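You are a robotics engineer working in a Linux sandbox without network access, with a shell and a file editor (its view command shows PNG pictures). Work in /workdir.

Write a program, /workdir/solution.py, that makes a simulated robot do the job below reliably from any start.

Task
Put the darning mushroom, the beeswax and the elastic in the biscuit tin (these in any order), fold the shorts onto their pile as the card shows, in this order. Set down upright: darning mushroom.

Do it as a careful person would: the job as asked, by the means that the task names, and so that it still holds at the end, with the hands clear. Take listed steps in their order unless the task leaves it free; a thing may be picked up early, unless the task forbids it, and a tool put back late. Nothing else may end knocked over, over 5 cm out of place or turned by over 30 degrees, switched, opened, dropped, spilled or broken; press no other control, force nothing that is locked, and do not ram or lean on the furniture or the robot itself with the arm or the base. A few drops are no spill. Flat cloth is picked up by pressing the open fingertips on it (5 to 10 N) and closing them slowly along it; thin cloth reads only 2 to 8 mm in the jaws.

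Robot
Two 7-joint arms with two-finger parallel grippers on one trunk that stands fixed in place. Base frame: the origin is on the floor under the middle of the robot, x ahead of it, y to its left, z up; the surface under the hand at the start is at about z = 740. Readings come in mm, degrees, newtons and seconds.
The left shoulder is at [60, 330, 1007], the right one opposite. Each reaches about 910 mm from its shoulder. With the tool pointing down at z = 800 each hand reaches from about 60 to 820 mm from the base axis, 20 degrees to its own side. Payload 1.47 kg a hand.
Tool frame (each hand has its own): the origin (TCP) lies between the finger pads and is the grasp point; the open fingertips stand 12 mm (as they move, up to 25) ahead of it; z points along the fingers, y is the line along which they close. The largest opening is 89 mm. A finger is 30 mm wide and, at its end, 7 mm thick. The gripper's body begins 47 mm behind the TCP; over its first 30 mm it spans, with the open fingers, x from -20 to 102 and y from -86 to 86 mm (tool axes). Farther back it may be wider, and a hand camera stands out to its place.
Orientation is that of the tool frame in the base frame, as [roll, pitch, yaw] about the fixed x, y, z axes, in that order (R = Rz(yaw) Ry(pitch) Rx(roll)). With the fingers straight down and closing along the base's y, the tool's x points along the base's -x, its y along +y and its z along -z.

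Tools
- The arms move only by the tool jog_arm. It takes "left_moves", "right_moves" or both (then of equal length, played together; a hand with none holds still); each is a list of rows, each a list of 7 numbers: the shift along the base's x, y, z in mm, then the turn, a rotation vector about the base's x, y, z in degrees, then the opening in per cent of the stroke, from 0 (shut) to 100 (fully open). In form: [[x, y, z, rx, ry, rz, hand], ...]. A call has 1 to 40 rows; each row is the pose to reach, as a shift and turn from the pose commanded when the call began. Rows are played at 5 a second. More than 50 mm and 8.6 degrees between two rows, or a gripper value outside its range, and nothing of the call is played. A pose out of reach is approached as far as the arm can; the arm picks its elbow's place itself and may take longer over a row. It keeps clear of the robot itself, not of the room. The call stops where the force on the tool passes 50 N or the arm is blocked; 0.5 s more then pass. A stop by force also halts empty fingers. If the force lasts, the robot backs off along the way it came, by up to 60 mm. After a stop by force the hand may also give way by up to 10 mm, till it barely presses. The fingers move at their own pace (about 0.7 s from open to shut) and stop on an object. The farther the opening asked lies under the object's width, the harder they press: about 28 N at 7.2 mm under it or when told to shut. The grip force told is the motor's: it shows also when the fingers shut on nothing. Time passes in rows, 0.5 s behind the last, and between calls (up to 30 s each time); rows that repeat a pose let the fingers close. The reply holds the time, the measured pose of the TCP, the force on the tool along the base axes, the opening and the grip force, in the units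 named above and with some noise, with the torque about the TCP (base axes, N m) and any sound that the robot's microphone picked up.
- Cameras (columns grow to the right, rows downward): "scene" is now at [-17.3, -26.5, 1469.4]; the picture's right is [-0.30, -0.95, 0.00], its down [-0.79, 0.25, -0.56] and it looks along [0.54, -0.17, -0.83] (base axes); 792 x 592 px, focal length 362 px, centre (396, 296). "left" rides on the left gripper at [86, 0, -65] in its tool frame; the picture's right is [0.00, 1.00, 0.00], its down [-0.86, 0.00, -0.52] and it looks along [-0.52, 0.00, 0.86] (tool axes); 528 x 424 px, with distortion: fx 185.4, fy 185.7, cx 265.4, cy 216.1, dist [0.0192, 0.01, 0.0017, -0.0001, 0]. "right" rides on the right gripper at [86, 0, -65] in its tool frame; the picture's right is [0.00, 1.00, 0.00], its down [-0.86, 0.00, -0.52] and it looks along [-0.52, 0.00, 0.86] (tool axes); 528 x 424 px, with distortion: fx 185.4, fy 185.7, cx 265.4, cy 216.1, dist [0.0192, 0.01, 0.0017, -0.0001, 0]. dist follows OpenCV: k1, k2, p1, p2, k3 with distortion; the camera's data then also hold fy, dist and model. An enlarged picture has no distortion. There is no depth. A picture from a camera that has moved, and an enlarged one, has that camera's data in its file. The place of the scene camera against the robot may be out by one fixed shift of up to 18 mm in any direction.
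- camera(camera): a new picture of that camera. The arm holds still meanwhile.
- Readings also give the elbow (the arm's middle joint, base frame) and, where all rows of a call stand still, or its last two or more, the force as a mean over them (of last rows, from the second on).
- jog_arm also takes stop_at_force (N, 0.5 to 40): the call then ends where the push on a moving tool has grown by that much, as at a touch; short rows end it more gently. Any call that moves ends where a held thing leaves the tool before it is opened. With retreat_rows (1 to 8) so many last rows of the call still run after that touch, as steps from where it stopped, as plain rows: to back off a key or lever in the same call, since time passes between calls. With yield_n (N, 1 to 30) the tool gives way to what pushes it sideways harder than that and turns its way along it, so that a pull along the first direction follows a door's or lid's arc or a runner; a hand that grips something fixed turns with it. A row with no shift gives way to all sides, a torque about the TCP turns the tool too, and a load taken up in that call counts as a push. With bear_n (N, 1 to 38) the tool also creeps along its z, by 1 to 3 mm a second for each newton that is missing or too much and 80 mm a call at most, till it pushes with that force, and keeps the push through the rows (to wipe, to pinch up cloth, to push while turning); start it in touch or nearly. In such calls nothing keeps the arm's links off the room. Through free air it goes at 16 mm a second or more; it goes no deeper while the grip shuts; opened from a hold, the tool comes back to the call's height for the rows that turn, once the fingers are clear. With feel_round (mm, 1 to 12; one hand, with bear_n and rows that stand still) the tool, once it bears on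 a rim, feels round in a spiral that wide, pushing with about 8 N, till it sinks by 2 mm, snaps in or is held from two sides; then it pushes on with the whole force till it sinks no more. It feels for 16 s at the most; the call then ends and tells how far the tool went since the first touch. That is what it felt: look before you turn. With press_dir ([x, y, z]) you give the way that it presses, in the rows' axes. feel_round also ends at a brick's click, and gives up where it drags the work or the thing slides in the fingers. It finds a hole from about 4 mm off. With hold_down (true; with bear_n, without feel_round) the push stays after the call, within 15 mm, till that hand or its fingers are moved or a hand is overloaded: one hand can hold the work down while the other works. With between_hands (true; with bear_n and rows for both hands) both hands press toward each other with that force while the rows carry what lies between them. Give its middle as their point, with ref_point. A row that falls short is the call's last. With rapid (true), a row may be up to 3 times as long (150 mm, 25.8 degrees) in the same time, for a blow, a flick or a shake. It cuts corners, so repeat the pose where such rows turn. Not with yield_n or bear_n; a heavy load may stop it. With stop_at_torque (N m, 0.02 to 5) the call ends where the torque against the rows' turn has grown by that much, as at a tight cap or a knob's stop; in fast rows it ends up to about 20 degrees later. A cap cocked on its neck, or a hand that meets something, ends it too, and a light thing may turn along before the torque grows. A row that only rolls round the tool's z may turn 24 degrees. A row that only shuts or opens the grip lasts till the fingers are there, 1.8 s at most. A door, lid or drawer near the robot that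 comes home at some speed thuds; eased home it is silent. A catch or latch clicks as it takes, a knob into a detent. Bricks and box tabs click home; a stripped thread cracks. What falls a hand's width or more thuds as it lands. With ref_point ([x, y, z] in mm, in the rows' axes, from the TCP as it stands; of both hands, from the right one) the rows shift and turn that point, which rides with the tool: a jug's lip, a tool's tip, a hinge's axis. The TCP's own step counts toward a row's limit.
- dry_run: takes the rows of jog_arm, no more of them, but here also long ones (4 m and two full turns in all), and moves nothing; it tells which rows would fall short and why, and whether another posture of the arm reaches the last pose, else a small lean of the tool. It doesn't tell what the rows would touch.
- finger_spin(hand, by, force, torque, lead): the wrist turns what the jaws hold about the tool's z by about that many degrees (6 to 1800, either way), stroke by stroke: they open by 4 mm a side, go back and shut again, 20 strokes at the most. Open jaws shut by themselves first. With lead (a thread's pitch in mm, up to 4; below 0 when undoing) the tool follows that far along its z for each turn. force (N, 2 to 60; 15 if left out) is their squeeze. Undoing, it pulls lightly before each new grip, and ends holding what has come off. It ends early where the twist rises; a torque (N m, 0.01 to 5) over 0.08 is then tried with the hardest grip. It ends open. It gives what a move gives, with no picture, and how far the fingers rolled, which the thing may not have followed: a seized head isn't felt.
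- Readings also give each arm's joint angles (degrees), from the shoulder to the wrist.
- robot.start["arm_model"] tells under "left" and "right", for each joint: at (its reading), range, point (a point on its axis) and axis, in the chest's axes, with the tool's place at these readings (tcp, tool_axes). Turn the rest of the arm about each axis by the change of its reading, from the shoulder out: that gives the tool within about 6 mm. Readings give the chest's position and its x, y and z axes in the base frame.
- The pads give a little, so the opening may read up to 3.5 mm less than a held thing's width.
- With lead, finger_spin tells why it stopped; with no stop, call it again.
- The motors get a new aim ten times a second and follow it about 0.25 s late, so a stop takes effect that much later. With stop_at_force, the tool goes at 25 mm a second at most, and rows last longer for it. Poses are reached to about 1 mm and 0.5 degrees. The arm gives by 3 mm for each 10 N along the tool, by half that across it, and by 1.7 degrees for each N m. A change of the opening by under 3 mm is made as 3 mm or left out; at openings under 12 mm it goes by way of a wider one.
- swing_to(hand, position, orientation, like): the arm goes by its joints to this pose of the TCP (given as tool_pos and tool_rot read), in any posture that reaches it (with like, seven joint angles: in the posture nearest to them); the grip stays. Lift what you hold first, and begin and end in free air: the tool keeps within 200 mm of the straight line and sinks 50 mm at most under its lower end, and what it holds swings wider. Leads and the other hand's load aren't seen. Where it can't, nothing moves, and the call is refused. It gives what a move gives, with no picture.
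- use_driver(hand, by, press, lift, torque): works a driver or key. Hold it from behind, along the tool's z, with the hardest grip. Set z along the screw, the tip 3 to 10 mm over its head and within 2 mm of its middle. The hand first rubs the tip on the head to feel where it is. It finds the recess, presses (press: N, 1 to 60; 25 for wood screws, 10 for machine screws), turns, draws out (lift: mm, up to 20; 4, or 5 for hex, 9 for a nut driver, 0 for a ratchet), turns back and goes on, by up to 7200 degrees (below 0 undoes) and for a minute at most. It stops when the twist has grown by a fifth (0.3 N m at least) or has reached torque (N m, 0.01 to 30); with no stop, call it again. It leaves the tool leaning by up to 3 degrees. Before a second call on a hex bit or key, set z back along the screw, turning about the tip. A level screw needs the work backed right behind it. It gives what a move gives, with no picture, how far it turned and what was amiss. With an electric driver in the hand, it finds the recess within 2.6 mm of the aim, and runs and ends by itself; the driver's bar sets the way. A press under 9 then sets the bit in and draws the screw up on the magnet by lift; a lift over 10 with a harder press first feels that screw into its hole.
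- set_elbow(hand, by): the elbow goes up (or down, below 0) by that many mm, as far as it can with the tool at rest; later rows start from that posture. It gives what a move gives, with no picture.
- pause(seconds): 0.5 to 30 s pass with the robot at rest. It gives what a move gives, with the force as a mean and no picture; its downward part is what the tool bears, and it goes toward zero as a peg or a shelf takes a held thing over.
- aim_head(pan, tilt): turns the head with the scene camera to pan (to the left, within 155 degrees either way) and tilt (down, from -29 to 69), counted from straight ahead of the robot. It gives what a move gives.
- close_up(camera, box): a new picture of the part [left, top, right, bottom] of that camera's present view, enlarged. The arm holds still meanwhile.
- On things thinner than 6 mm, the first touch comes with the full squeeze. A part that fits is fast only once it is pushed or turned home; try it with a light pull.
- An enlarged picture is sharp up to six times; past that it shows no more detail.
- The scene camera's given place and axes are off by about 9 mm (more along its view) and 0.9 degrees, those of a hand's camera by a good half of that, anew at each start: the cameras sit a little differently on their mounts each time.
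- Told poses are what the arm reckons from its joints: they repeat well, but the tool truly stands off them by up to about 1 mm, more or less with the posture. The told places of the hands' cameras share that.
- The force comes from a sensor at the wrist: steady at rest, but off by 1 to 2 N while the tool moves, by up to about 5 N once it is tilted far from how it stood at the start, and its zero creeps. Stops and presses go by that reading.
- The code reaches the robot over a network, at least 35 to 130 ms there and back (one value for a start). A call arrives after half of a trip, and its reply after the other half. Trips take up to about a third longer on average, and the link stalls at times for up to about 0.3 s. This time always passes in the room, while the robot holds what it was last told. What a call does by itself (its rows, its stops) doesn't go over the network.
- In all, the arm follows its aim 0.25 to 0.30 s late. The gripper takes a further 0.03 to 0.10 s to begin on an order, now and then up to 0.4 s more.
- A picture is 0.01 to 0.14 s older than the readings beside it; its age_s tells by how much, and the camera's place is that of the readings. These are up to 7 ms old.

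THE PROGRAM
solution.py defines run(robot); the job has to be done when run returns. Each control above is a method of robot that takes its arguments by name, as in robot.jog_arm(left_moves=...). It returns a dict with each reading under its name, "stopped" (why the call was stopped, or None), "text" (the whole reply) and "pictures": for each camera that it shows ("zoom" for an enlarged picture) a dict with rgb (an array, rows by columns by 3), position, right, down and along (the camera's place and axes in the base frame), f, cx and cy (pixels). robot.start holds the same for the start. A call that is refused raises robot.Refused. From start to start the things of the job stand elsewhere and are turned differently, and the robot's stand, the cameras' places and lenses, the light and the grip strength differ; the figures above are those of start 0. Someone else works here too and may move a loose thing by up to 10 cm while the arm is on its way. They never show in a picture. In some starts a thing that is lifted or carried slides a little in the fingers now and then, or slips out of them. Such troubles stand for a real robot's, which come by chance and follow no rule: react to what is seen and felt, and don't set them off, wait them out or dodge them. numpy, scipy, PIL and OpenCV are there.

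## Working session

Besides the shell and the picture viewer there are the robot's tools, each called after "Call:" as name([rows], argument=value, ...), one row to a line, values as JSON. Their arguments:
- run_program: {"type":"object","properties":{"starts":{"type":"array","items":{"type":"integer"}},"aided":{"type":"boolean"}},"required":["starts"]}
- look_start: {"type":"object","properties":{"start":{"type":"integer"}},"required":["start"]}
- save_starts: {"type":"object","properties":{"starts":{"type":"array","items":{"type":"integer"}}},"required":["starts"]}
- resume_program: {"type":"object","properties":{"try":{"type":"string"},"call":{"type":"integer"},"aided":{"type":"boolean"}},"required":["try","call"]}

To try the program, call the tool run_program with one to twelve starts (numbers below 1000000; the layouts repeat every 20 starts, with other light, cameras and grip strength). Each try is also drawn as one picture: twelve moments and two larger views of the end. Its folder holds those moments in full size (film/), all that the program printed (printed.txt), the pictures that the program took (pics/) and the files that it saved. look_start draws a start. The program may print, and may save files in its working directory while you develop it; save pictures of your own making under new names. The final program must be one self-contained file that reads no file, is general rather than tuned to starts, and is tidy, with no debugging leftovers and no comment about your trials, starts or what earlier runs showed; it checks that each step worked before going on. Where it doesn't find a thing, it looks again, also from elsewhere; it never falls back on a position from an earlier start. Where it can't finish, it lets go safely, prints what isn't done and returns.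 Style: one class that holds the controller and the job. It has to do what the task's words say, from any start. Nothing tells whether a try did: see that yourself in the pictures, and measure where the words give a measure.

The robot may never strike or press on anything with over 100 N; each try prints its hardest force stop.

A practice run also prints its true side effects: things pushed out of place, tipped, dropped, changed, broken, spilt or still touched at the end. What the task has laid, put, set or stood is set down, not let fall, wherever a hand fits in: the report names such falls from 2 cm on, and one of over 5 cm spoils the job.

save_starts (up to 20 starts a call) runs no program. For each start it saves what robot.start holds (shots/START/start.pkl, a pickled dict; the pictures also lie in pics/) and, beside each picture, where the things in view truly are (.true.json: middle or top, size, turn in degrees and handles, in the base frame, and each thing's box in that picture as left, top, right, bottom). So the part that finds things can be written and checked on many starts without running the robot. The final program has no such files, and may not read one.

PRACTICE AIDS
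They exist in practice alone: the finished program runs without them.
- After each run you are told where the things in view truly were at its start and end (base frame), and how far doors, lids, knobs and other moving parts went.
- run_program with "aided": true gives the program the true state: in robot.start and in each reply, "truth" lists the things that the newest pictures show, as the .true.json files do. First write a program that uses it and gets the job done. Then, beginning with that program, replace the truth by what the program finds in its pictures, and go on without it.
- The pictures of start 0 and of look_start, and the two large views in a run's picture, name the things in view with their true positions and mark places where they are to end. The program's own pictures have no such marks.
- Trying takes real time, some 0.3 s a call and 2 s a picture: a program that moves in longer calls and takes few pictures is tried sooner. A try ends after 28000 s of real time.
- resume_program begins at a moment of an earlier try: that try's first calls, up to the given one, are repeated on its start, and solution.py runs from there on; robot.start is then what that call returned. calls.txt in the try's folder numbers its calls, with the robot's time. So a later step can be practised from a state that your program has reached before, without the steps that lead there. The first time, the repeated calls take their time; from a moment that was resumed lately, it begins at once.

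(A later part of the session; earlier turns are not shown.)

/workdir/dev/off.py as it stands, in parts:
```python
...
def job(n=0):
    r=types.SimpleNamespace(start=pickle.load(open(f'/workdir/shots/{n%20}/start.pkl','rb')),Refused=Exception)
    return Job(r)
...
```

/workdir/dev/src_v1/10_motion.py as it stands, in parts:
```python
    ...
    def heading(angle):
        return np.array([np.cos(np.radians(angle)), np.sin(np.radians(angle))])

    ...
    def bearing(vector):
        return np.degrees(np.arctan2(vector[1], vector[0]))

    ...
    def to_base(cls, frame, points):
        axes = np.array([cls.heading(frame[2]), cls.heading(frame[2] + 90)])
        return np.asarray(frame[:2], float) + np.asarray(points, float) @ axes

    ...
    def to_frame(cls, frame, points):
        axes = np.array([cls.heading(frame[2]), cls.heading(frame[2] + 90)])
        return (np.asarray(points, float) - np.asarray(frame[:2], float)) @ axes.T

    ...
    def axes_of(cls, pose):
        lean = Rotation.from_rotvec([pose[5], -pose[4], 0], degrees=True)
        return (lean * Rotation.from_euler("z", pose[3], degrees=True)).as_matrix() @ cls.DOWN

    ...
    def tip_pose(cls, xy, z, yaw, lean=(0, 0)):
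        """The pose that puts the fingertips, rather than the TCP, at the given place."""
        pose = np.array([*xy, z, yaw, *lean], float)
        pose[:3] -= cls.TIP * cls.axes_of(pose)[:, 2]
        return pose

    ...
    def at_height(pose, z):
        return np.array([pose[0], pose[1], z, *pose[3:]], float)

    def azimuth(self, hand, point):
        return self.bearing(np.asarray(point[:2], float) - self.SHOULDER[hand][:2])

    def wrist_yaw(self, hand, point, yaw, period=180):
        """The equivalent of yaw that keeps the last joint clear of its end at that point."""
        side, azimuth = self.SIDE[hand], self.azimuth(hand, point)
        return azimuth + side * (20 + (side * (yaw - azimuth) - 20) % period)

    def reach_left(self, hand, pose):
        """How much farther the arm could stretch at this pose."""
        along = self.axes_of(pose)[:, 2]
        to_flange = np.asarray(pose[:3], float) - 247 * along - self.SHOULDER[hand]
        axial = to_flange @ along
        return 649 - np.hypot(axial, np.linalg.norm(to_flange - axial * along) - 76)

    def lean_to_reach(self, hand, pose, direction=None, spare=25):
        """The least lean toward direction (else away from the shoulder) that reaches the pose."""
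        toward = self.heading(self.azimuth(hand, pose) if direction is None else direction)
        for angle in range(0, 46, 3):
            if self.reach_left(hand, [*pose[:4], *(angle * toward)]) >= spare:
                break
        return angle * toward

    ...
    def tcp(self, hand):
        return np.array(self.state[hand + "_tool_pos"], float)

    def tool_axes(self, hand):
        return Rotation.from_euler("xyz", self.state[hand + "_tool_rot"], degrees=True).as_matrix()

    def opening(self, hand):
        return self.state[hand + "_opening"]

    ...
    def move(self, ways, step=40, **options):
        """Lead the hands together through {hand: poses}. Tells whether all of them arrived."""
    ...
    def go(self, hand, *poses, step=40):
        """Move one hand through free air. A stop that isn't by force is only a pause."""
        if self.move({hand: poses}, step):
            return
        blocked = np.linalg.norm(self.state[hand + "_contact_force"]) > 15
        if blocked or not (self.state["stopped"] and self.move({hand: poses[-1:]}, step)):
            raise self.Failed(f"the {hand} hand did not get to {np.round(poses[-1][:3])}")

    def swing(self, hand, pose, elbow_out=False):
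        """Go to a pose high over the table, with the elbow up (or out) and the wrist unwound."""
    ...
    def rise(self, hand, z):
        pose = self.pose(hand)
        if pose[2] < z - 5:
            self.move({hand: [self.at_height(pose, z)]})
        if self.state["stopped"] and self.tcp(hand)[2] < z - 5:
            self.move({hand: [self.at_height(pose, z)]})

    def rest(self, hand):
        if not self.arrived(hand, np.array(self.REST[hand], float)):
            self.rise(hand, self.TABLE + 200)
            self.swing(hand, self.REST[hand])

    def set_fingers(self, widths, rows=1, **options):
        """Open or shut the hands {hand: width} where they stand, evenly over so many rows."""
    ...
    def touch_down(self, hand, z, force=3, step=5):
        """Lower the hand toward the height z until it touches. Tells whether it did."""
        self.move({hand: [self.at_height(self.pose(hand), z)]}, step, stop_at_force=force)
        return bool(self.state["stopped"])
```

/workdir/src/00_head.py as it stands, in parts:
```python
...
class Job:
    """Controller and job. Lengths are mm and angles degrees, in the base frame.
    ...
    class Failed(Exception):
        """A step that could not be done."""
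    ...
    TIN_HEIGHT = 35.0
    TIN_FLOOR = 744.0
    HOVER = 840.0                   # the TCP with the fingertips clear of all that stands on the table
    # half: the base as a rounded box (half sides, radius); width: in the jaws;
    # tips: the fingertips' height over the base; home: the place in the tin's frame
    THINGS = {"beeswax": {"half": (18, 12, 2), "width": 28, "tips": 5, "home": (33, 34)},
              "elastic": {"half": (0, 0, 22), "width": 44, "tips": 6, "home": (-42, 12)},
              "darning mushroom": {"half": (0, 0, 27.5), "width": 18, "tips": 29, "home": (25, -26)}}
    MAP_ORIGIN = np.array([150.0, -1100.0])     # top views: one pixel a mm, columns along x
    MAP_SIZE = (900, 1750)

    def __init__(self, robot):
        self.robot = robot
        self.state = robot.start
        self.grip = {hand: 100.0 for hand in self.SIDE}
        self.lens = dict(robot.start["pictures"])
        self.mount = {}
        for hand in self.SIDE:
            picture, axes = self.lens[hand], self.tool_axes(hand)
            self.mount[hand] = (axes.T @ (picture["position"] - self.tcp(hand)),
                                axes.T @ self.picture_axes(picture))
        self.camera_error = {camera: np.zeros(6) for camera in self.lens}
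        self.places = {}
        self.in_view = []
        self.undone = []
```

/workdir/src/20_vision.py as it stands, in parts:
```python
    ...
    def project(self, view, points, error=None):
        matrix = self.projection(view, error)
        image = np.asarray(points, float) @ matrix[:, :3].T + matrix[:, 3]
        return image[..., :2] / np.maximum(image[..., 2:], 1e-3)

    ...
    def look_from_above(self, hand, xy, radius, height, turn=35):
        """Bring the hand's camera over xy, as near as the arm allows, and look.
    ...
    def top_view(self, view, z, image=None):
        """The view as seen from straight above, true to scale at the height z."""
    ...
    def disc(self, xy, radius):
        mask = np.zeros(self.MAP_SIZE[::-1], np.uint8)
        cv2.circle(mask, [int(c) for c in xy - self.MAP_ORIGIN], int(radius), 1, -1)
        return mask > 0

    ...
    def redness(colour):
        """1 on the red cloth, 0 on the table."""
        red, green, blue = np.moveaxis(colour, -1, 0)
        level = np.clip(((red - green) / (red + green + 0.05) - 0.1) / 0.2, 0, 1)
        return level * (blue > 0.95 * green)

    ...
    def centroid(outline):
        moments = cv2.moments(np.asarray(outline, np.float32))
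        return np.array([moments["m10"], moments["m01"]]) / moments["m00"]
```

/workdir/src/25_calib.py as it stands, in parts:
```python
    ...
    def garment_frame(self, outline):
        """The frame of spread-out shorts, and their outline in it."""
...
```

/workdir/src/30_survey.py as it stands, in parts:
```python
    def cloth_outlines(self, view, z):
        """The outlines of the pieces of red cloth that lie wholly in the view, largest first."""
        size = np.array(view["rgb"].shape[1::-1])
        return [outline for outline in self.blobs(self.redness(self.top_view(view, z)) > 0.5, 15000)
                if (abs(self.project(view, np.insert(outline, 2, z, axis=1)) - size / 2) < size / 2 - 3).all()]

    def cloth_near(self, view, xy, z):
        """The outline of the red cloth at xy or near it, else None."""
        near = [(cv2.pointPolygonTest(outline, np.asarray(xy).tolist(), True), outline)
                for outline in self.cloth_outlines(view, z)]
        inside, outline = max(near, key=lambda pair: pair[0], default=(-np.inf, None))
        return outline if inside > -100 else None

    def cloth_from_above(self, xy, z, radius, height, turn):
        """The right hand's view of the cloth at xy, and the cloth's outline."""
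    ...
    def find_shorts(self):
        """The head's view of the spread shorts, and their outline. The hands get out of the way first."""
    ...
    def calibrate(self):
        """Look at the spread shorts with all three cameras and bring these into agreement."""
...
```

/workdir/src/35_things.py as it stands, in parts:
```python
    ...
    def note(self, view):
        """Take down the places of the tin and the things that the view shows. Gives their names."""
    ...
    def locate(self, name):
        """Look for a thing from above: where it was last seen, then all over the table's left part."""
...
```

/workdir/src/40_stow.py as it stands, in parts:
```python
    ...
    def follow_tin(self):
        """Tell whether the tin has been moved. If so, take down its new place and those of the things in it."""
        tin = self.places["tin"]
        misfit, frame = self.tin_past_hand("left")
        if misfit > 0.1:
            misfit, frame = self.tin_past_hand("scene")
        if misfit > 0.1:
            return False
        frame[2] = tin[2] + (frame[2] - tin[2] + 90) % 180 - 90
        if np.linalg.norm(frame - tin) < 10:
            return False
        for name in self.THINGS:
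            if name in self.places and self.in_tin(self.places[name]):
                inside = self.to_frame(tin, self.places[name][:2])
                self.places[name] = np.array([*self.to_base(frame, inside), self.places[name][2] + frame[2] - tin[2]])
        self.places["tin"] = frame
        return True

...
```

```bash
cd /workdir && python3 - <<'EOF'
def sub(f,a,b,n=1):
    s=open(f).read(); assert s.count(a)>=1,(f,a); open(f,'w').write(s.replace(a,b,n))
sub('src/40_stow.py','misfit > 0.1:','misfit > 0.13:',2)
sub('src/40_stow.py','frame - tin) < 10','frame - tin) < 12')
sub('src/00_head.py','''    MAP_ORIGIN''','''    # The first fold; the left hand takes the hem's corner and the right one the waist's.
    # inset: the pinch from the cloth's edge; rise: the arc's extra height on the way up;
    # slack: what the arc lacks in width and height on the way down; hinge: its centre, right of the seam;
    # end: the fingertips' last height; clear: their lift after letting go; lean: at 0, 90, 130 and 180 degrees
    FIRST_FOLD = {"left": {"inset": 3, "rise": 8, "slack": (34, 38), "hinge": -5, "end": 12, "clear": 10,
                           "lean": (0, -35, -35, -24)},
                  "right": {"inset": 1, "rise": -3, "slack": (20, 17), "hinge": 0, "end": 14, "clear": 0,
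                            "lean": (0, 0, 12, 20)}}
    # The second fold. pinch: its place from the waistband and from the long fold; gather: the opening before it;
    # hang: the cloth below the fingertips; over, aside: where the laying starts, beyond and right of its line;
    # end: the fingertips' last place, inside the pile's near edge, left of their line and over the pile
    SECOND_FOLD = {"pinch": (197, 92), "gather": 64, "hang": 173, "over": 60, "aside": 48, "end": (18, 6, 22)}
    PATS = ((-183, -175, 0), (-188, -105, 0), (-175, -40, 0), (-130, -175, 90),
            (-75, -155, 90), (-30, -120, 90), (-55, -30, 90), (-125, -30, 90))
    MAP_ORIGIN''')
open('src/50_fold.py','w').write('''
    # ------------------------------------------------------------------ leg on leg

    def pinch(self, poses, width, force, least):
        """Press the open fingertips {hand: pose} on the cloth and close them slowly along it.

        Tells whether each hand then holds at least that thickness; if not, they let go again.
        """
        for hand in poses:
            self.grip[hand] = 100 * width / self.STROKE
        if not self.move({hand: [self.at_height(pose, pose[2] + above) for above in (70, 22)]
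                          for hand, pose in poses.items()}):
            raise self.Failed("the hands did not get over the cloth")
        if all(self.touch_down(hand, pose[2] - 15) for hand, pose in poses.items()):
            self.set_fingers(dict.fromkeys(poses, 0), rows=8, bear_n=force, press_dir=[0, 0, -1])
            self.set_fingers(dict.fromkeys(poses, 0))
            if all(self.opening(hand) >= least for hand in poses):
                return True
            self.set_fingers(dict.fromkeys(poses, width), rows=6)
        for hand in poses:
            self.rise(hand, self.TABLE + 110)
        return False

    def lies_as_seen(self, hand, outline):
        """Tell from a hand's camera that no cloth has come out over this outline."""
        inside = cv2.fillPoly(np.zeros(self.MAP_SIZE[::-1], np.uint8), [(outline - self.MAP_ORIGIN).astype(np.int32)], 1)
        away = cv2.distanceTransform(1 - inside, cv2.DIST_L2, 5)
        red = self.redness(self.top_view(self.look(hand, self.centroid(outline), 300), self.TABLE + 8)) > 0.5
        return np.count_nonzero(red & (away > 12) & (away < 40) & self.disc(self.tcp(hand)[:2], 300)) < 1200

    def fit_outline(self, view, shape, guess, shift, turn):
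        """The frame near guess that lays the right half of the spread shorts' shape on the cloth's edge."""
        tangents = np.roll(shape, -5, axis=0) - np.roll(shape, 5, axis=0)
        normals = tangents[:, ::-1] * [1, -1] / np.linalg.norm(tangents, axis=1, keepdims=True)
        normals *= np.sign(cv2.contourArea(shape.astype(np.float32), True))
        points, normals = (values[shape[:, 1] < -30][::6] for values in (shape, normals))

        def score(frame, image, gap):
            inside, outside = (self.to_base(frame, points + side * gap * normals) - self.MAP_ORIGIN for side in (-1, 1))
            return np.mean(np.maximum(0, map_coordinates(image, inside.T[::-1], order=1)
                                      - map_coordinates(image, outside.T[::-1], order=1)))

        field = self.redness(self.top_view(view, self.TABLE + 5))
        coarse, fine = (cv2.GaussianBlur(field, (0, 0), sigma) for sigma in (3.5, 2))
        steps = np.arange(-shift, shift + 1, 5)
        best = max((guess + (dx, dy, angle) for dx in steps for dy in steps for angle in range(-turn, turn + 1, 2)),
                   key=lambda frame: score(frame, coarse, 6))
        fit = minimize(lambda frame: -score(frame, fine, 2.5), best, method="Nelder-Mead",
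                       options={"initial_simplex": best + np.vstack([np.zeros(3), np.diag([3, 3, 1])]), "xatol": 0.1})
        return fit.x if score(fit.x, field, 5) > 0.2 else guess

    @staticmethod
    def left_corners(shape):
        """For each hand, the place (u, v) on the shorts' left edge that it takes."""
        places = {"left": 30, "right": shape[abs(shape[:, 1]) < 40, 0].max() - 22}
        return {hand: (u, abs(shape[abs(shape[:, 0] - u) < 4, 1]).max()) for hand, u in places.items()}

    def take_left_edge(self):
        """Pinch the spread shorts at both left corners. Gives their frame and shape."""
        for deeper in (0, 4, 8):
            outline = self.find_shorts()[1]
            frame, shape = self.garment_frame(outline)
            pinches = {}
            for hand, (u, v) in self.left_corners(shape).items():
                xy = self.to_base(frame, [u, v - self.FIRST_FOLD[hand]["inset"] - deeper])
                lean = self.lean_to_reach(hand, self.tip_pose(xy, self.TABLE + 73, frame[2]), frame[2], spare=45)
                pinches[hand] = self.tip_pose(xy, self.TABLE + 3, frame[2], lean)
                above = self.at_height(pinches[hand], self.TABLE + 170)
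                above[0] -= 40 * (hand == "right")
                self.swing(hand, above, elbow_out=hand == "left")
            if self.lies_as_seen("left", outline) and self.pinch(pinches, 45, force=7, least=1.2):
                return frame, shape
        raise self.Failed("the shorts' left corners could not be taken")

    def working_place(self, frame, length):
        """Where to draw the shorts, so that both arms reach over their right half; short of the tin."""
        waist = self.to_base(frame, [length, 0])
        waist += [np.clip(760 - waist[0], -85, -25), np.clip(-60 - waist[1], 30, 230)]
        goal = np.array([*(waist - length * self.heading(-14)), -14])
        if "tin" in self.places:
            corners = self.to_base(self.places["tin"], self.TIN / 2 * [[1, 1], [1, -1], [-1, 1], [-1, -1]])
            goal[:2] = self.to_base(goal, [0, min(0, self.to_frame(goal, corners)[:, 1].min() - 15)])
        return goal

    def fold_leg_on_leg(self):
        """Lift the left edge, draw the shorts along by it and lay it over. Gives their frame and spread shape."""
        frame, shape = self.take_left_edge()
        corners, yaw = self.left_corners(shape), frame[2]
        length = shape[abs(shape[:, 1]) < 40, 0].max()

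        def held(hand, axis, angle, v, height):
            """The hand's pose with its fingertips at v and height, the left half turned by angle."""
            xy = self.to_base(axis, [corners[hand][0], v])
            sideways = np.interp(angle, [0, 90, 130, 180], self.FIRST_FOLD[hand]["lean"]) * self.heading(axis[2] + 90)
            for forward in range(0, 46, 3):
                pose = self.tip_pose(xy, self.TABLE + 4 + height, yaw, sideways + forward * self.heading(axis[2]))
                if self.reach_left(hand, pose) >= 25:
                    break
            return pose

        def rising(hand, axis, angle):
            radius = corners[hand][1] - 14
            return held(hand, axis, angle, *(self.heading(angle) * (radius, radius + self.FIRST_FOLD[hand]["rise"])))

        def falling(hand, axis, angle):
            arc = self.FIRST_FOLD[hand]
            v, height = self.heading(angle) * (corners[hand][1] - np.add(arc["slack"], (arc["hinge"], 0)))
            return held(hand, axis, angle, v - arc["hinge"], max(height, arc["end"]))

        goal = self.working_place(frame, length)
        start = np.array([*self.to_base(frame, [0, 15]), frame[2]])
        stages = ((15, 0.15), (30, 0.4), (45, 0.7), (58, 0.95), (72, 1), (90, 1))
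        self.move_cloth({hand: [rising(hand, start + part * (goal - start), angle) for angle, part in stages]
                         for hand in corners}, step=25)
        view = self.look("scene", self.to_base(goal, [length / 2, -110]), 280)
        frame = self.fit_outline(view, shape, goal + [0, -25, 6], 55, 12)
        self.move_cloth({hand: [rising(hand, frame, 86)] + [falling(hand, frame, angle) for angle in range(90, 181, 15)]
                         for hand in corners}, step=20)
        self.set_fingers(dict.fromkeys(corners, 30), rows=3)
        outward = np.append(45 * self.heading(frame[2] - 90), np.zeros(4))
        freed = {hand: self.pose(hand) + [0, 0, self.FIRST_FOLD[hand]["clear"], 0, 0, 0] for hand in corners}
        self.move({hand: [pose, pose + outward] for hand, pose in freed.items()}, step=20)
        for hand in ("right", "left"):
            self.rise(hand, self.TABLE + 110)
        self.go("left", self.pose("left") + [0, 150, 100, 0, 0, 0])
        self.rest("left")
        return frame, shape

    def move_cloth(self, ways, step):
        """Lead the hands that hold the shorts through {hand: poses}, and check that they still do."""
        arrived = self.move(ways, step)
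        if any(self.opening(hand) < 0.8 for hand in ways):
            raise self.Failed("the shorts slipped out of the fingers")
        if not arrived:
            raise self.Failed("the hands were stopped on their way with the shorts")
''')
open('src/55_pile.py','w').write('''
    # ------------------------------------------------------------------ hems in behind, onto the pile

    def pile_frame(self, outline):
        """The frame of folded shorts, at the waistband's corner on the long fold, and their outline in it."""
        corners = cv2.boxPoints(cv2.minAreaRect(outline))
        notch = min(corners, key=lambda corner: cv2.pointPolygonTest(outline, corner.tolist(), True))
        yaw = self.bearing(notch - corners.mean(axis=0)) + 45
        sides = [self.bearing(side) for side in corners - np.roll(corners, 1, axis=0)]
        frame = np.array([*corners.mean(axis=0), max(sides, key=lambda side: np.cos(np.radians(side - yaw)))])
        for _ in range(3):
            u, v = self.to_frame(frame, outline).T
            fold = (v > v.max() - 25) & (u > u.min() + 30) & (u < u.max() - 30)
            band = (u > u.max() - 25) & (v > v.max() - 115) & (v < v.max() - 30)
            slope, offset = np.polyfit(u[fold], v[fold], 1)
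            top = np.median(u[band])
            frame = np.array([*self.to_base(frame, [top, offset + slope * top]), frame[2] + np.degrees(np.arctan(slope))])
        return frame, self.to_frame(frame, outline)

    def find_pile(self, shorts):
        """The pile's frame and shape. The halved shorts, with their middle at shorts, are passed over."""
        for camera, xy in (("scene", (600, -600)), ("right", (600, -620)), ("right", (480, -750)), ("right", (740, -550))):
            xy = np.array(xy, float)
            view = self.look(camera, xy, 450) if camera == "scene" else self.look_from_above(camera, xy, 360, 400)
            for outline in self.cloth_outlines(view, self.PILE_TOP):
                if 30000 < cv2.contourArea(outline) < 70000 and np.linalg.norm(self.centroid(outline) - shorts) > 220:
                    return self.pile_frame(self.cloth_from_above(self.centroid(outline), self.PILE_TOP, 220, 330, 90)[1])
        raise self.Failed("the pile is not to be seen")

    def measure_halved(self, frame, shape):
        """The frame of the halved shorts, at the waistband's corner on the long fold, and their outline."""
        length = shape[abs(shape[:, 1]) < 40, 0].max()
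        view, outline = self.cloth_from_above(self.to_base(frame, [length / 2, -110]), self.TABLE + 12, 260, 400, 110)
        frame = self.fit_outline(view, shape, frame, 20, 4)
        u, v = self.to_frame(frame, outline).T
        if abs(np.ptp(u) - length) > 45 or abs(np.ptp(v) - np.ptp(shape[:, 1]) / 2) > 45:
            raise self.Failed("the legs do not lie on each other")
        seam = np.median(v[(abs(u - 0.68 * length) < 0.2 * length) & (v > v.max() - 65)])
        waist = np.median(u[(u > u.max() - 25) & (abs(v + 65) < 35)])
        return np.array([*self.to_base(frame, [waist, seam]), frame[2]]), outline

    def take_middle(self, frame, shape, turn):
        """Pinch all layers of the halved shorts on the line of the second fold, with the hand turned so."""
        for wider in (0, 6, 12):
            corner, outline = self.measure_halved(frame, shape)
            xy = self.to_base(corner, np.negative(self.SECOND_FOLD["pinch"]))
            pinch = self.tip_pose(xy, self.TABLE + 8, corner[2] + turn)
            self.swing("right", self.at_height(pinch, self.TABLE + 150))
            if (self.lies_as_seen("right", outline)
                    and self.pinch({"right": pinch}, self.SECOND_FOLD["gather"] + wider, force=8, least=5.5)):
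                return pinch
        raise self.Failed("the halved shorts could not be taken")

    def fold_onto_pile(self, frame, shape, pile, pile_shape):
        """Lift the halved shorts by the line of the second fold and lay them on the pile, hems underneath."""
        fold = self.SECOND_FOLD
        hang, (inside, left, last) = fold["hang"], fold["end"]
        turn = self.wrist_yaw("right", self.to_base(pile, [0, -100]), pile[2] - 90) - pile[2]

        def held(u, aside, height, lean):
            """The hand's pose over the pile, leaning toward the waistband that much or as its reach demands."""
            xy = self.to_base(pile, [u, left - fold["pinch"][1] - aside])
            for forward in range(int(lean), 50, 2):
                pose = self.tip_pose(xy, self.PILE_TOP + height, pile[2] + turn, forward * self.heading(pile[2]))
                if self.reach_left("right", pose) >= 15:
                    break
            return pose

        near_edge = pile_shape[(pile_shape[:, 0] < pile_shape[:, 0].min() + 30) & (abs(pile_shape[:, 1] + 100) < 70), 0]
        end = np.median(near_edge) + inside
        over = next((u for u in range(fold["over"], 0, -5) if np.hypot(*held(u, fold["aside"], hang + 45, 0)[4:]) < 42), 0)
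        span = min(over - end, hang + 20)
        arc = [held(over - span * np.sin(np.radians(angle)), fold["aside"] * (1 - angle / 90),
                    max(hang * np.cos(np.radians(angle)), last), np.interp(angle, [0, 60], [0, 42]))
               for angle in range(0, 91, 10)]
        pinch = self.take_middle(frame, shape, turn)
        self.move_cloth({"right": [self.at_height(pinch, self.PILE_TOP + hang + 60)]}, step=20)
        self.move_cloth({"right": [held(over, fold["aside"], hang + 45, 0)]}, step=25)
        self.state = self.robot.pause(seconds=2)
        self.move_cloth({"right": arc + [held(end, 0, last, 42)]}, step=15)
        self.set_fingers({"right": 25}, rows=3)
        back = self.pose("right") - np.append(45 * self.tool_axes("right")[:, 2], np.zeros(3))
        self.go("right", back, self.at_height(back, back[2] + 60), step=20)
        self.rise("right", self.PILE_TOP + 130)

    def pat_down(self, pile):
        """Press the folded shorts lightly, at spots (u, v, the hand's turn) along their edges."""
        self.grip["right"] = 45
        for index, (u, v, turn) in enumerate(self.PATS):
            xy = self.to_base(pile, [u, v])
            pose = self.tip_pose(xy, self.PILE_TOP + 50, self.wrist_yaw("right", xy, pile[2] + turn))
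            pose = self.tip_pose(xy, self.PILE_TOP + 50, pose[3], self.lean_to_reach("right", pose))
            if index == 0:
                self.swing("right", self.at_height(pose, pose[2] + 60))
            self.go("right", pose)
            self.touch_down("right", pose[2] - 55)
            self.rise("right", pose[2])

    def check_pile(self, pile, pile_shape):
        """See that the folded shorts keep within the pile's edges."""
        outline = self.cloth_from_above(self.to_base(pile, pile_shape.mean(axis=0)), self.PILE_TOP + 15, 220, 370, 90)[1]
        shape = self.to_frame(pile, outline)
        beyond = max(*(shape.max(axis=0) - pile_shape.max(axis=0)), *(pile_shape.min(axis=0) - shape.min(axis=0)))
        if beyond > 20:
            raise self.Failed(f"they stick out over the pile by {beyond:.0f} mm")
''')
open('src/60_run.py','w').write('''
    # ------------------------------------------------------------------ the job

    def let_go(self):
        """Set down what the hands hold, open them and take them out of the way."""
        holding = [hand for hand in self.SIDE if self.grip[hand] == 0]
        for hand in holding:
            if self.opening(hand) > 0.8:
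                self.touch_down(hand, self.TABLE)
            self.set_fingers({hand: self.opening(hand) + 20}, rows=3)
        for hand in self.SIDE:
            self.rest(hand)

    def attempt(self, task, step, *arguments):
        """Give the step's result. Where it fails, let go and take down that the task isn't done."""
        try:
            return step(*arguments)
        except (self.Failed, self.robot.Refused) as trouble:
            self.undone[task] = trouble
            self.clear_hands()
            return None

    def clear_hands(self):
        try:
            self.let_go()
        except (self.Failed, self.robot.Refused) as trouble:
            self.undone["clearing the hands"] = trouble

    def find_tin(self):
        """Bring the cameras into agreement and find the tin. Gives the shorts' outline."""
        shorts = self.calibrate()
        self.note(self.look("scene", self.centroid(shorts) + [-30, 400], 380))
        self.locate("tin")
        return shorts

    def fold_shorts(self):
        frame, shape = self.fold_leg_on_leg()
        self.rest("right")
        pile, pile_shape = self.find_pile(self.to_base(frame, self.centroid(shape) - [0, 110]))
        self.fold_onto_pile(frame, shape, pile, pile_shape)
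        self.pat_down(pile)
        self.check_pile(pile, pile_shape)

    def run(self):
        shorts = self.attempt("filling the tin", self.find_tin)
        if shorts is not None:
            for name in 2 * list(self.THINGS):
                self.undone.pop(f"putting the {name} in the tin", None)
                self.attempt(f"putting the {name} in the tin", self.stow, name, shorts)
        self.attempt("folding the shorts onto their pile", self.fold_shorts)
        self.clear_hands()
        for task, trouble in self.undone.items():
            print(f"Not done: {task} ({trouble}).")
        if not self.undone:
            print("Done: the things are in the tin and the shorts lie folded on their pile.")


def run(robot):
    Job(robot).run()
''')
sub('src/00_head.py','self.undone = []','self.undone = {}')
EOF
cat > dev/devjob.py <<'EOF'


import pickle,time,os,traceback
class Spy:
    def __init__(s,r): s.r=r; s.start=r.start; s.Refused=r.Refused; s.truth=r.start.get('truth',[]); s.n=0; s.log=open('log.txt','w'); s.t0=time.time(); s.views=[]
    def __getattr__(s,name):
        def f(**kw):
            try: r=getattr(s.r,name)(**kw)
            except s.Refused as e: print('REFUSED',name,e); raise
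            s.n+=1
            if r.get('truth'): s.truth=r['truth']
            if name in('jog_arm','swing_to'):
                print(s.n,name,r['clock'],{k:v for k,v in kw.items() if 'moves' not in k and name=='jog_arm'},*[f"{h[0]} {r[h+'_tool_pos']} F{r[h+'_contact_force']} o{r[h+'_opening']} g{r[h+'_gripper_force']} {[int(j) for j in r[h+'_joint angles']]} e{[int(j) for j in r[h+'_elbow']]}" for h in('left','right') if h+'_moves' in kw or kw.get('hand')==h],(r['stopped'] or '')[:90],file=s.log,flush=True)
                for l in r['text'].split('\n'):
                    if 'joints allow' in l: continue
                    if ':' not in l[:45] or 'reach' in l or 'sound' in l or 'heard' in l or 'micro' in l: print('!!',s.n,l[:140])
            return r
        return f
class DevJob(Job):
    V={}
    def __init__(s,robot): super().__init__(Spy(robot)); s.ops=[]
    def __new__(cls,robot):
        if set(robot.start['pictures'])!={'left','right','scene'}:
            robot.start['pictures']=pickle.load(open('/workdir/shots/0/start.pkl','rb'))['pictures']
        return object.__new__(cls)
    def cloth(s):
        for t in s.robot.truth:
            if t['name']=='red shorts': return t
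    def log(s,*a): print(s.robot.n,*a,file=s.robot.log,flush=True)
    def keep(s,name,**kw):
        kw={k:({a:b for a,b in v.items() if a!='colour'} if isinstance(v,dict) else v) for k,v in kw.items()}
        pickle.dump(dict(kw,err=s.camera_error,mount=s.mount,lens=s.lens,truth=s.robot.truth,n=s.robot.n,places=s.places),open(name+'.pkl','wb'))
    def load(s,f):
        k=pickle.load(open(f,'rb')); s.camera_error=k['err']; s.mount=k['mount']; s.lens=k['lens']; s.places=k['places']
        for h in s.SIDE: s.grip[h]=0 if s.state[h+'_gripper_force']>5 or s.opening(h)<12 else min(100,s.opening(h)/.888)
        return k
    def look(s,*a): s.last=super().look(*a); return s.last
    def pick(s,name,*a):
        r=super().pick(name,*a); s.log('picked',name,r)
        if not r: print(s.robot.n,'miss',name,end='; ')
        return r
    def follow_tin(s):
        b=s.places['tin']; r=super().follow_tin()
        if r: print(s.robot.n,'tin moved',(s.places['tin']-b).round(),end='; ')
        return r
    def lies_as_seen(s,*a):
        r=super().lies_as_seen(*a)
        if not r: print(s.robot.n,'NOT AS SEEN',end='; ')
        return r
    def pinch(s,poses,*a,**k):
        r=super().pinch(poses,*a,**k); s.ops.append('P'+'/'.join(str(s.opening(h)) for h in poses))
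        if not r: print(s.robot.n,'PINCH MISS',end='; ')
        return r
    def move_cloth(s,ways,step):
        try: super().move_cloth(ways,step)
        finally: s.ops.append('/'.join(str(s.opening(h)) for h in ways)); s.log('cloth',s.cloth())
    def take_left_edge(s):
        s.keep('f0'); return super().take_left_edge()
    def find_pile(s,*a):
        s.pile,s.ps=r=super().find_pile(*a); s.keep('fp',view=s.last,c=s.to_base(s.pile,[-105,-110]),pile=s.pile,ps=s.ps,lines=[s.to_base(s.pile,s.ps[::4])]); return r
    def measure_halved(s,frame,shape):
        corner,outline=r=super().measure_halved(frame,shape); t=s.cloth()
        s.keep('f1',view=s.last,frame=frame,shape=shape,corner=corner,c=s.centroid(outline),pile=s.pile,ps=s.ps); s.n1=s.robot.n
        return r
    def check_pile(s,pile,ps):
        c=s.to_base(pile,[-105,-110])
        try: super().check_pile(pile,ps)
        finally:
            v=s.last; t=s.cloth(); o=s.to_frame(pile,s.cloth_near(v,c,783))
            print(' '.join(s.ops),'ext',o.min(0).round(),o.max(0).round(),*(['top',t['top_z'],str([[*s.to_frame(pile,p[:2]).astype(int).tolist(),int(p[2])] for p in t['own_corners']+[t['neck']]]).replace(' ','')] if t else []))
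            s.keep('f3',view=v,c=c,pile=pile,ps=ps,lines=[s.to_base(pile,ps[::4])])
            if s.V.get('stereo',STEREO): stereo(s,pile,'st',ps)
def variant(j,V,key=''):
    k=0
    while True:
        try: os.mkdir(f'/workdir/dev/slots/{key}_{k}'); break
        except FileExistsError: k+=1
    j.V=V[k%len(V)]; j.SECOND_FOLD=dict(j.SECOND_FOLD,**j.V); print('VARIANT',j.V,end=' '); return j.V
def stereo(j,pile,name,ps=None):
    c=j.to_base(pile,[-105,-110]); V=[j.look_from_above('right',c,165,330,90)]; p=j.pose('right')
    a=p[3]
    for d in ((-30,65),(-30,-65)):
        q=p.copy(); q[:2]=j.to_base([*p[:2],a],d)
        while j.reach_left('right',q)<15: q[:2]-=10*j.heading(j.azimuth('right',q))
        j.go('right',q); V.append(j.look('right',c,165))
    for v in V: v.pop('colour')
    j.keep(name,views=V,c=c,pile=pile,ps=ps)
STEREO=False
def main(j): j.run()
def run(robot): main(DevJob(robot))
EOF
echo "STEREO=True" | dev/mk2.sh && python3 - <<'EOF'
exec(open('/workdir/dev/off.py').read())
# coverage of look_from_above for piles
j=job(); j.rise=lambda *a:None
def sw(h,p): j.p=p
j.swing=sw; j.look=lambda *a:None
for xy in [(727,-715),(607,-729),(473,-659),(602,-535),(560,-150),(760,-760)]:
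  for h,turn in((330,90),(370,90),(400,110),(400,35)):
    xy=np.array(xy,float); j.look_from_above('right',xy,220,h,turn); p=j.p; ax=j.axes_of(p)
    lens=dict(j.lens['right'],camera='right'); lens['position']=p[:3]+ax@j.mount['right'][0]; lens['right'],lens['down'],lens['along']=(ax@j.mount['right'][1]).T
    px=j.project(lens,[[*(xy+170*j.heading(a)),775] for a in range(0,360,10)])
    print(xy,h,turn,p.round(),px.min(0).round(),px.max(0).round())
EOF
```

```text
[ 727. -715.] 330 90 [ 665. -717.  988. -120.   20.    7.] [146.  62.] [355. 279.]
[ 727. -715.] 370 90 [ 660. -710. 1028. -120.   22.    6.] [154.  79.] [338. 269.]
[ 727. -715.] 400 110 [ 663. -705. 1052. -140.   24.    3.] [162.  95.] [333. 270.]
[ 727. -715.] 400 35 [ 635. -683. 1093.  -65.   19.   -0.] [159.  56.] [324. 224.]
[ 607. -729.] 330 90 [ 575. -747.  986. -126.   13.   11.] [153.  61.] [369. 281.]
[ 607. -729.] 370 90 [ 571. -739. 1026. -126.   14.    9.] [163.  78.] [353. 271.]
[ 607. -729.] 400 110 [ 579. -738. 1055. -146.   15.    8.] [175.  89.] [350. 265.]
[ 607. -729.] 400 35 [ 559. -715. 1076.  -71.    9.    5.] [166.  68.] [337. 241.]
[ 473. -659.] 330 90 [ 452. -684.  986. -129.   10.   13.] [156.  60.] [374. 281.]
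[ 473. -659.] 370 90 [ 454. -681. 1026. -129.   10.   13.] [170.  77.] [360. 271.]
[ 473. -659.] 400 110 [ 450. -672. 1056. -149.   14.    8.] [178.  87.] [352. 265.]
[ 473. -659.] 400 35 [ 480. -684. 1056.  -74.   -5.   15.] [177.  87.] [352. 264.]
[ 602. -535.] 330 90 [ 590. -566.  986. -111.    6.   15.] [156.  60.] [374. 281.]
[ 602. -535.] 370 90 [ 591. -562. 1026. -111.    6.   15.] [170.  77.] [360. 271.]
[ 602. -535.] 400 110 [ 585. -554. 1056. -131.   10.   12.] [178.  87.] [352. 265.]
[ 602. -535.] 400 35 [ 595. -550. 1062.  -56.   -3.   11.] [173.  81.] [348. 257.]
[ 560. -150.] 330 90 [ 571. -181.  986.  -70.   -5.   15.] [156.  60.] [374. 281.]
[ 560. -150.] 370 90 [ 569. -177. 1026.  -70.   -5.   15.] [170.  77.] [360. 271.]
[ 560. -150.] 400 110 [ 559. -176. 1056.  -90.    0.   16.] [178.  87.] [352. 265.]
[ 560. -150.] 400 35 [ 585. -157. 1056.  -15.  -15.    4.] [178.  88.] [352. 264.]
[ 760. -760.] 330 90 [ 672. -745.  990. -122.   27.    2.] [143.  66.] [341. 277.]
[ 760. -760.] 370 90 [ 674. -742. 1030. -122.   27.    2.] [150.  81.] [328. 268.]
[ 760. -760.] 400 110 [ 678. -737. 1052. -142.   30.   -1.] [157. 100.] [324. 272.]
[ 760. -760.] 400 35 [ 644. -711. 1096.  -67.   21.   -2.] [168.  68.] [325. 224.]
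```

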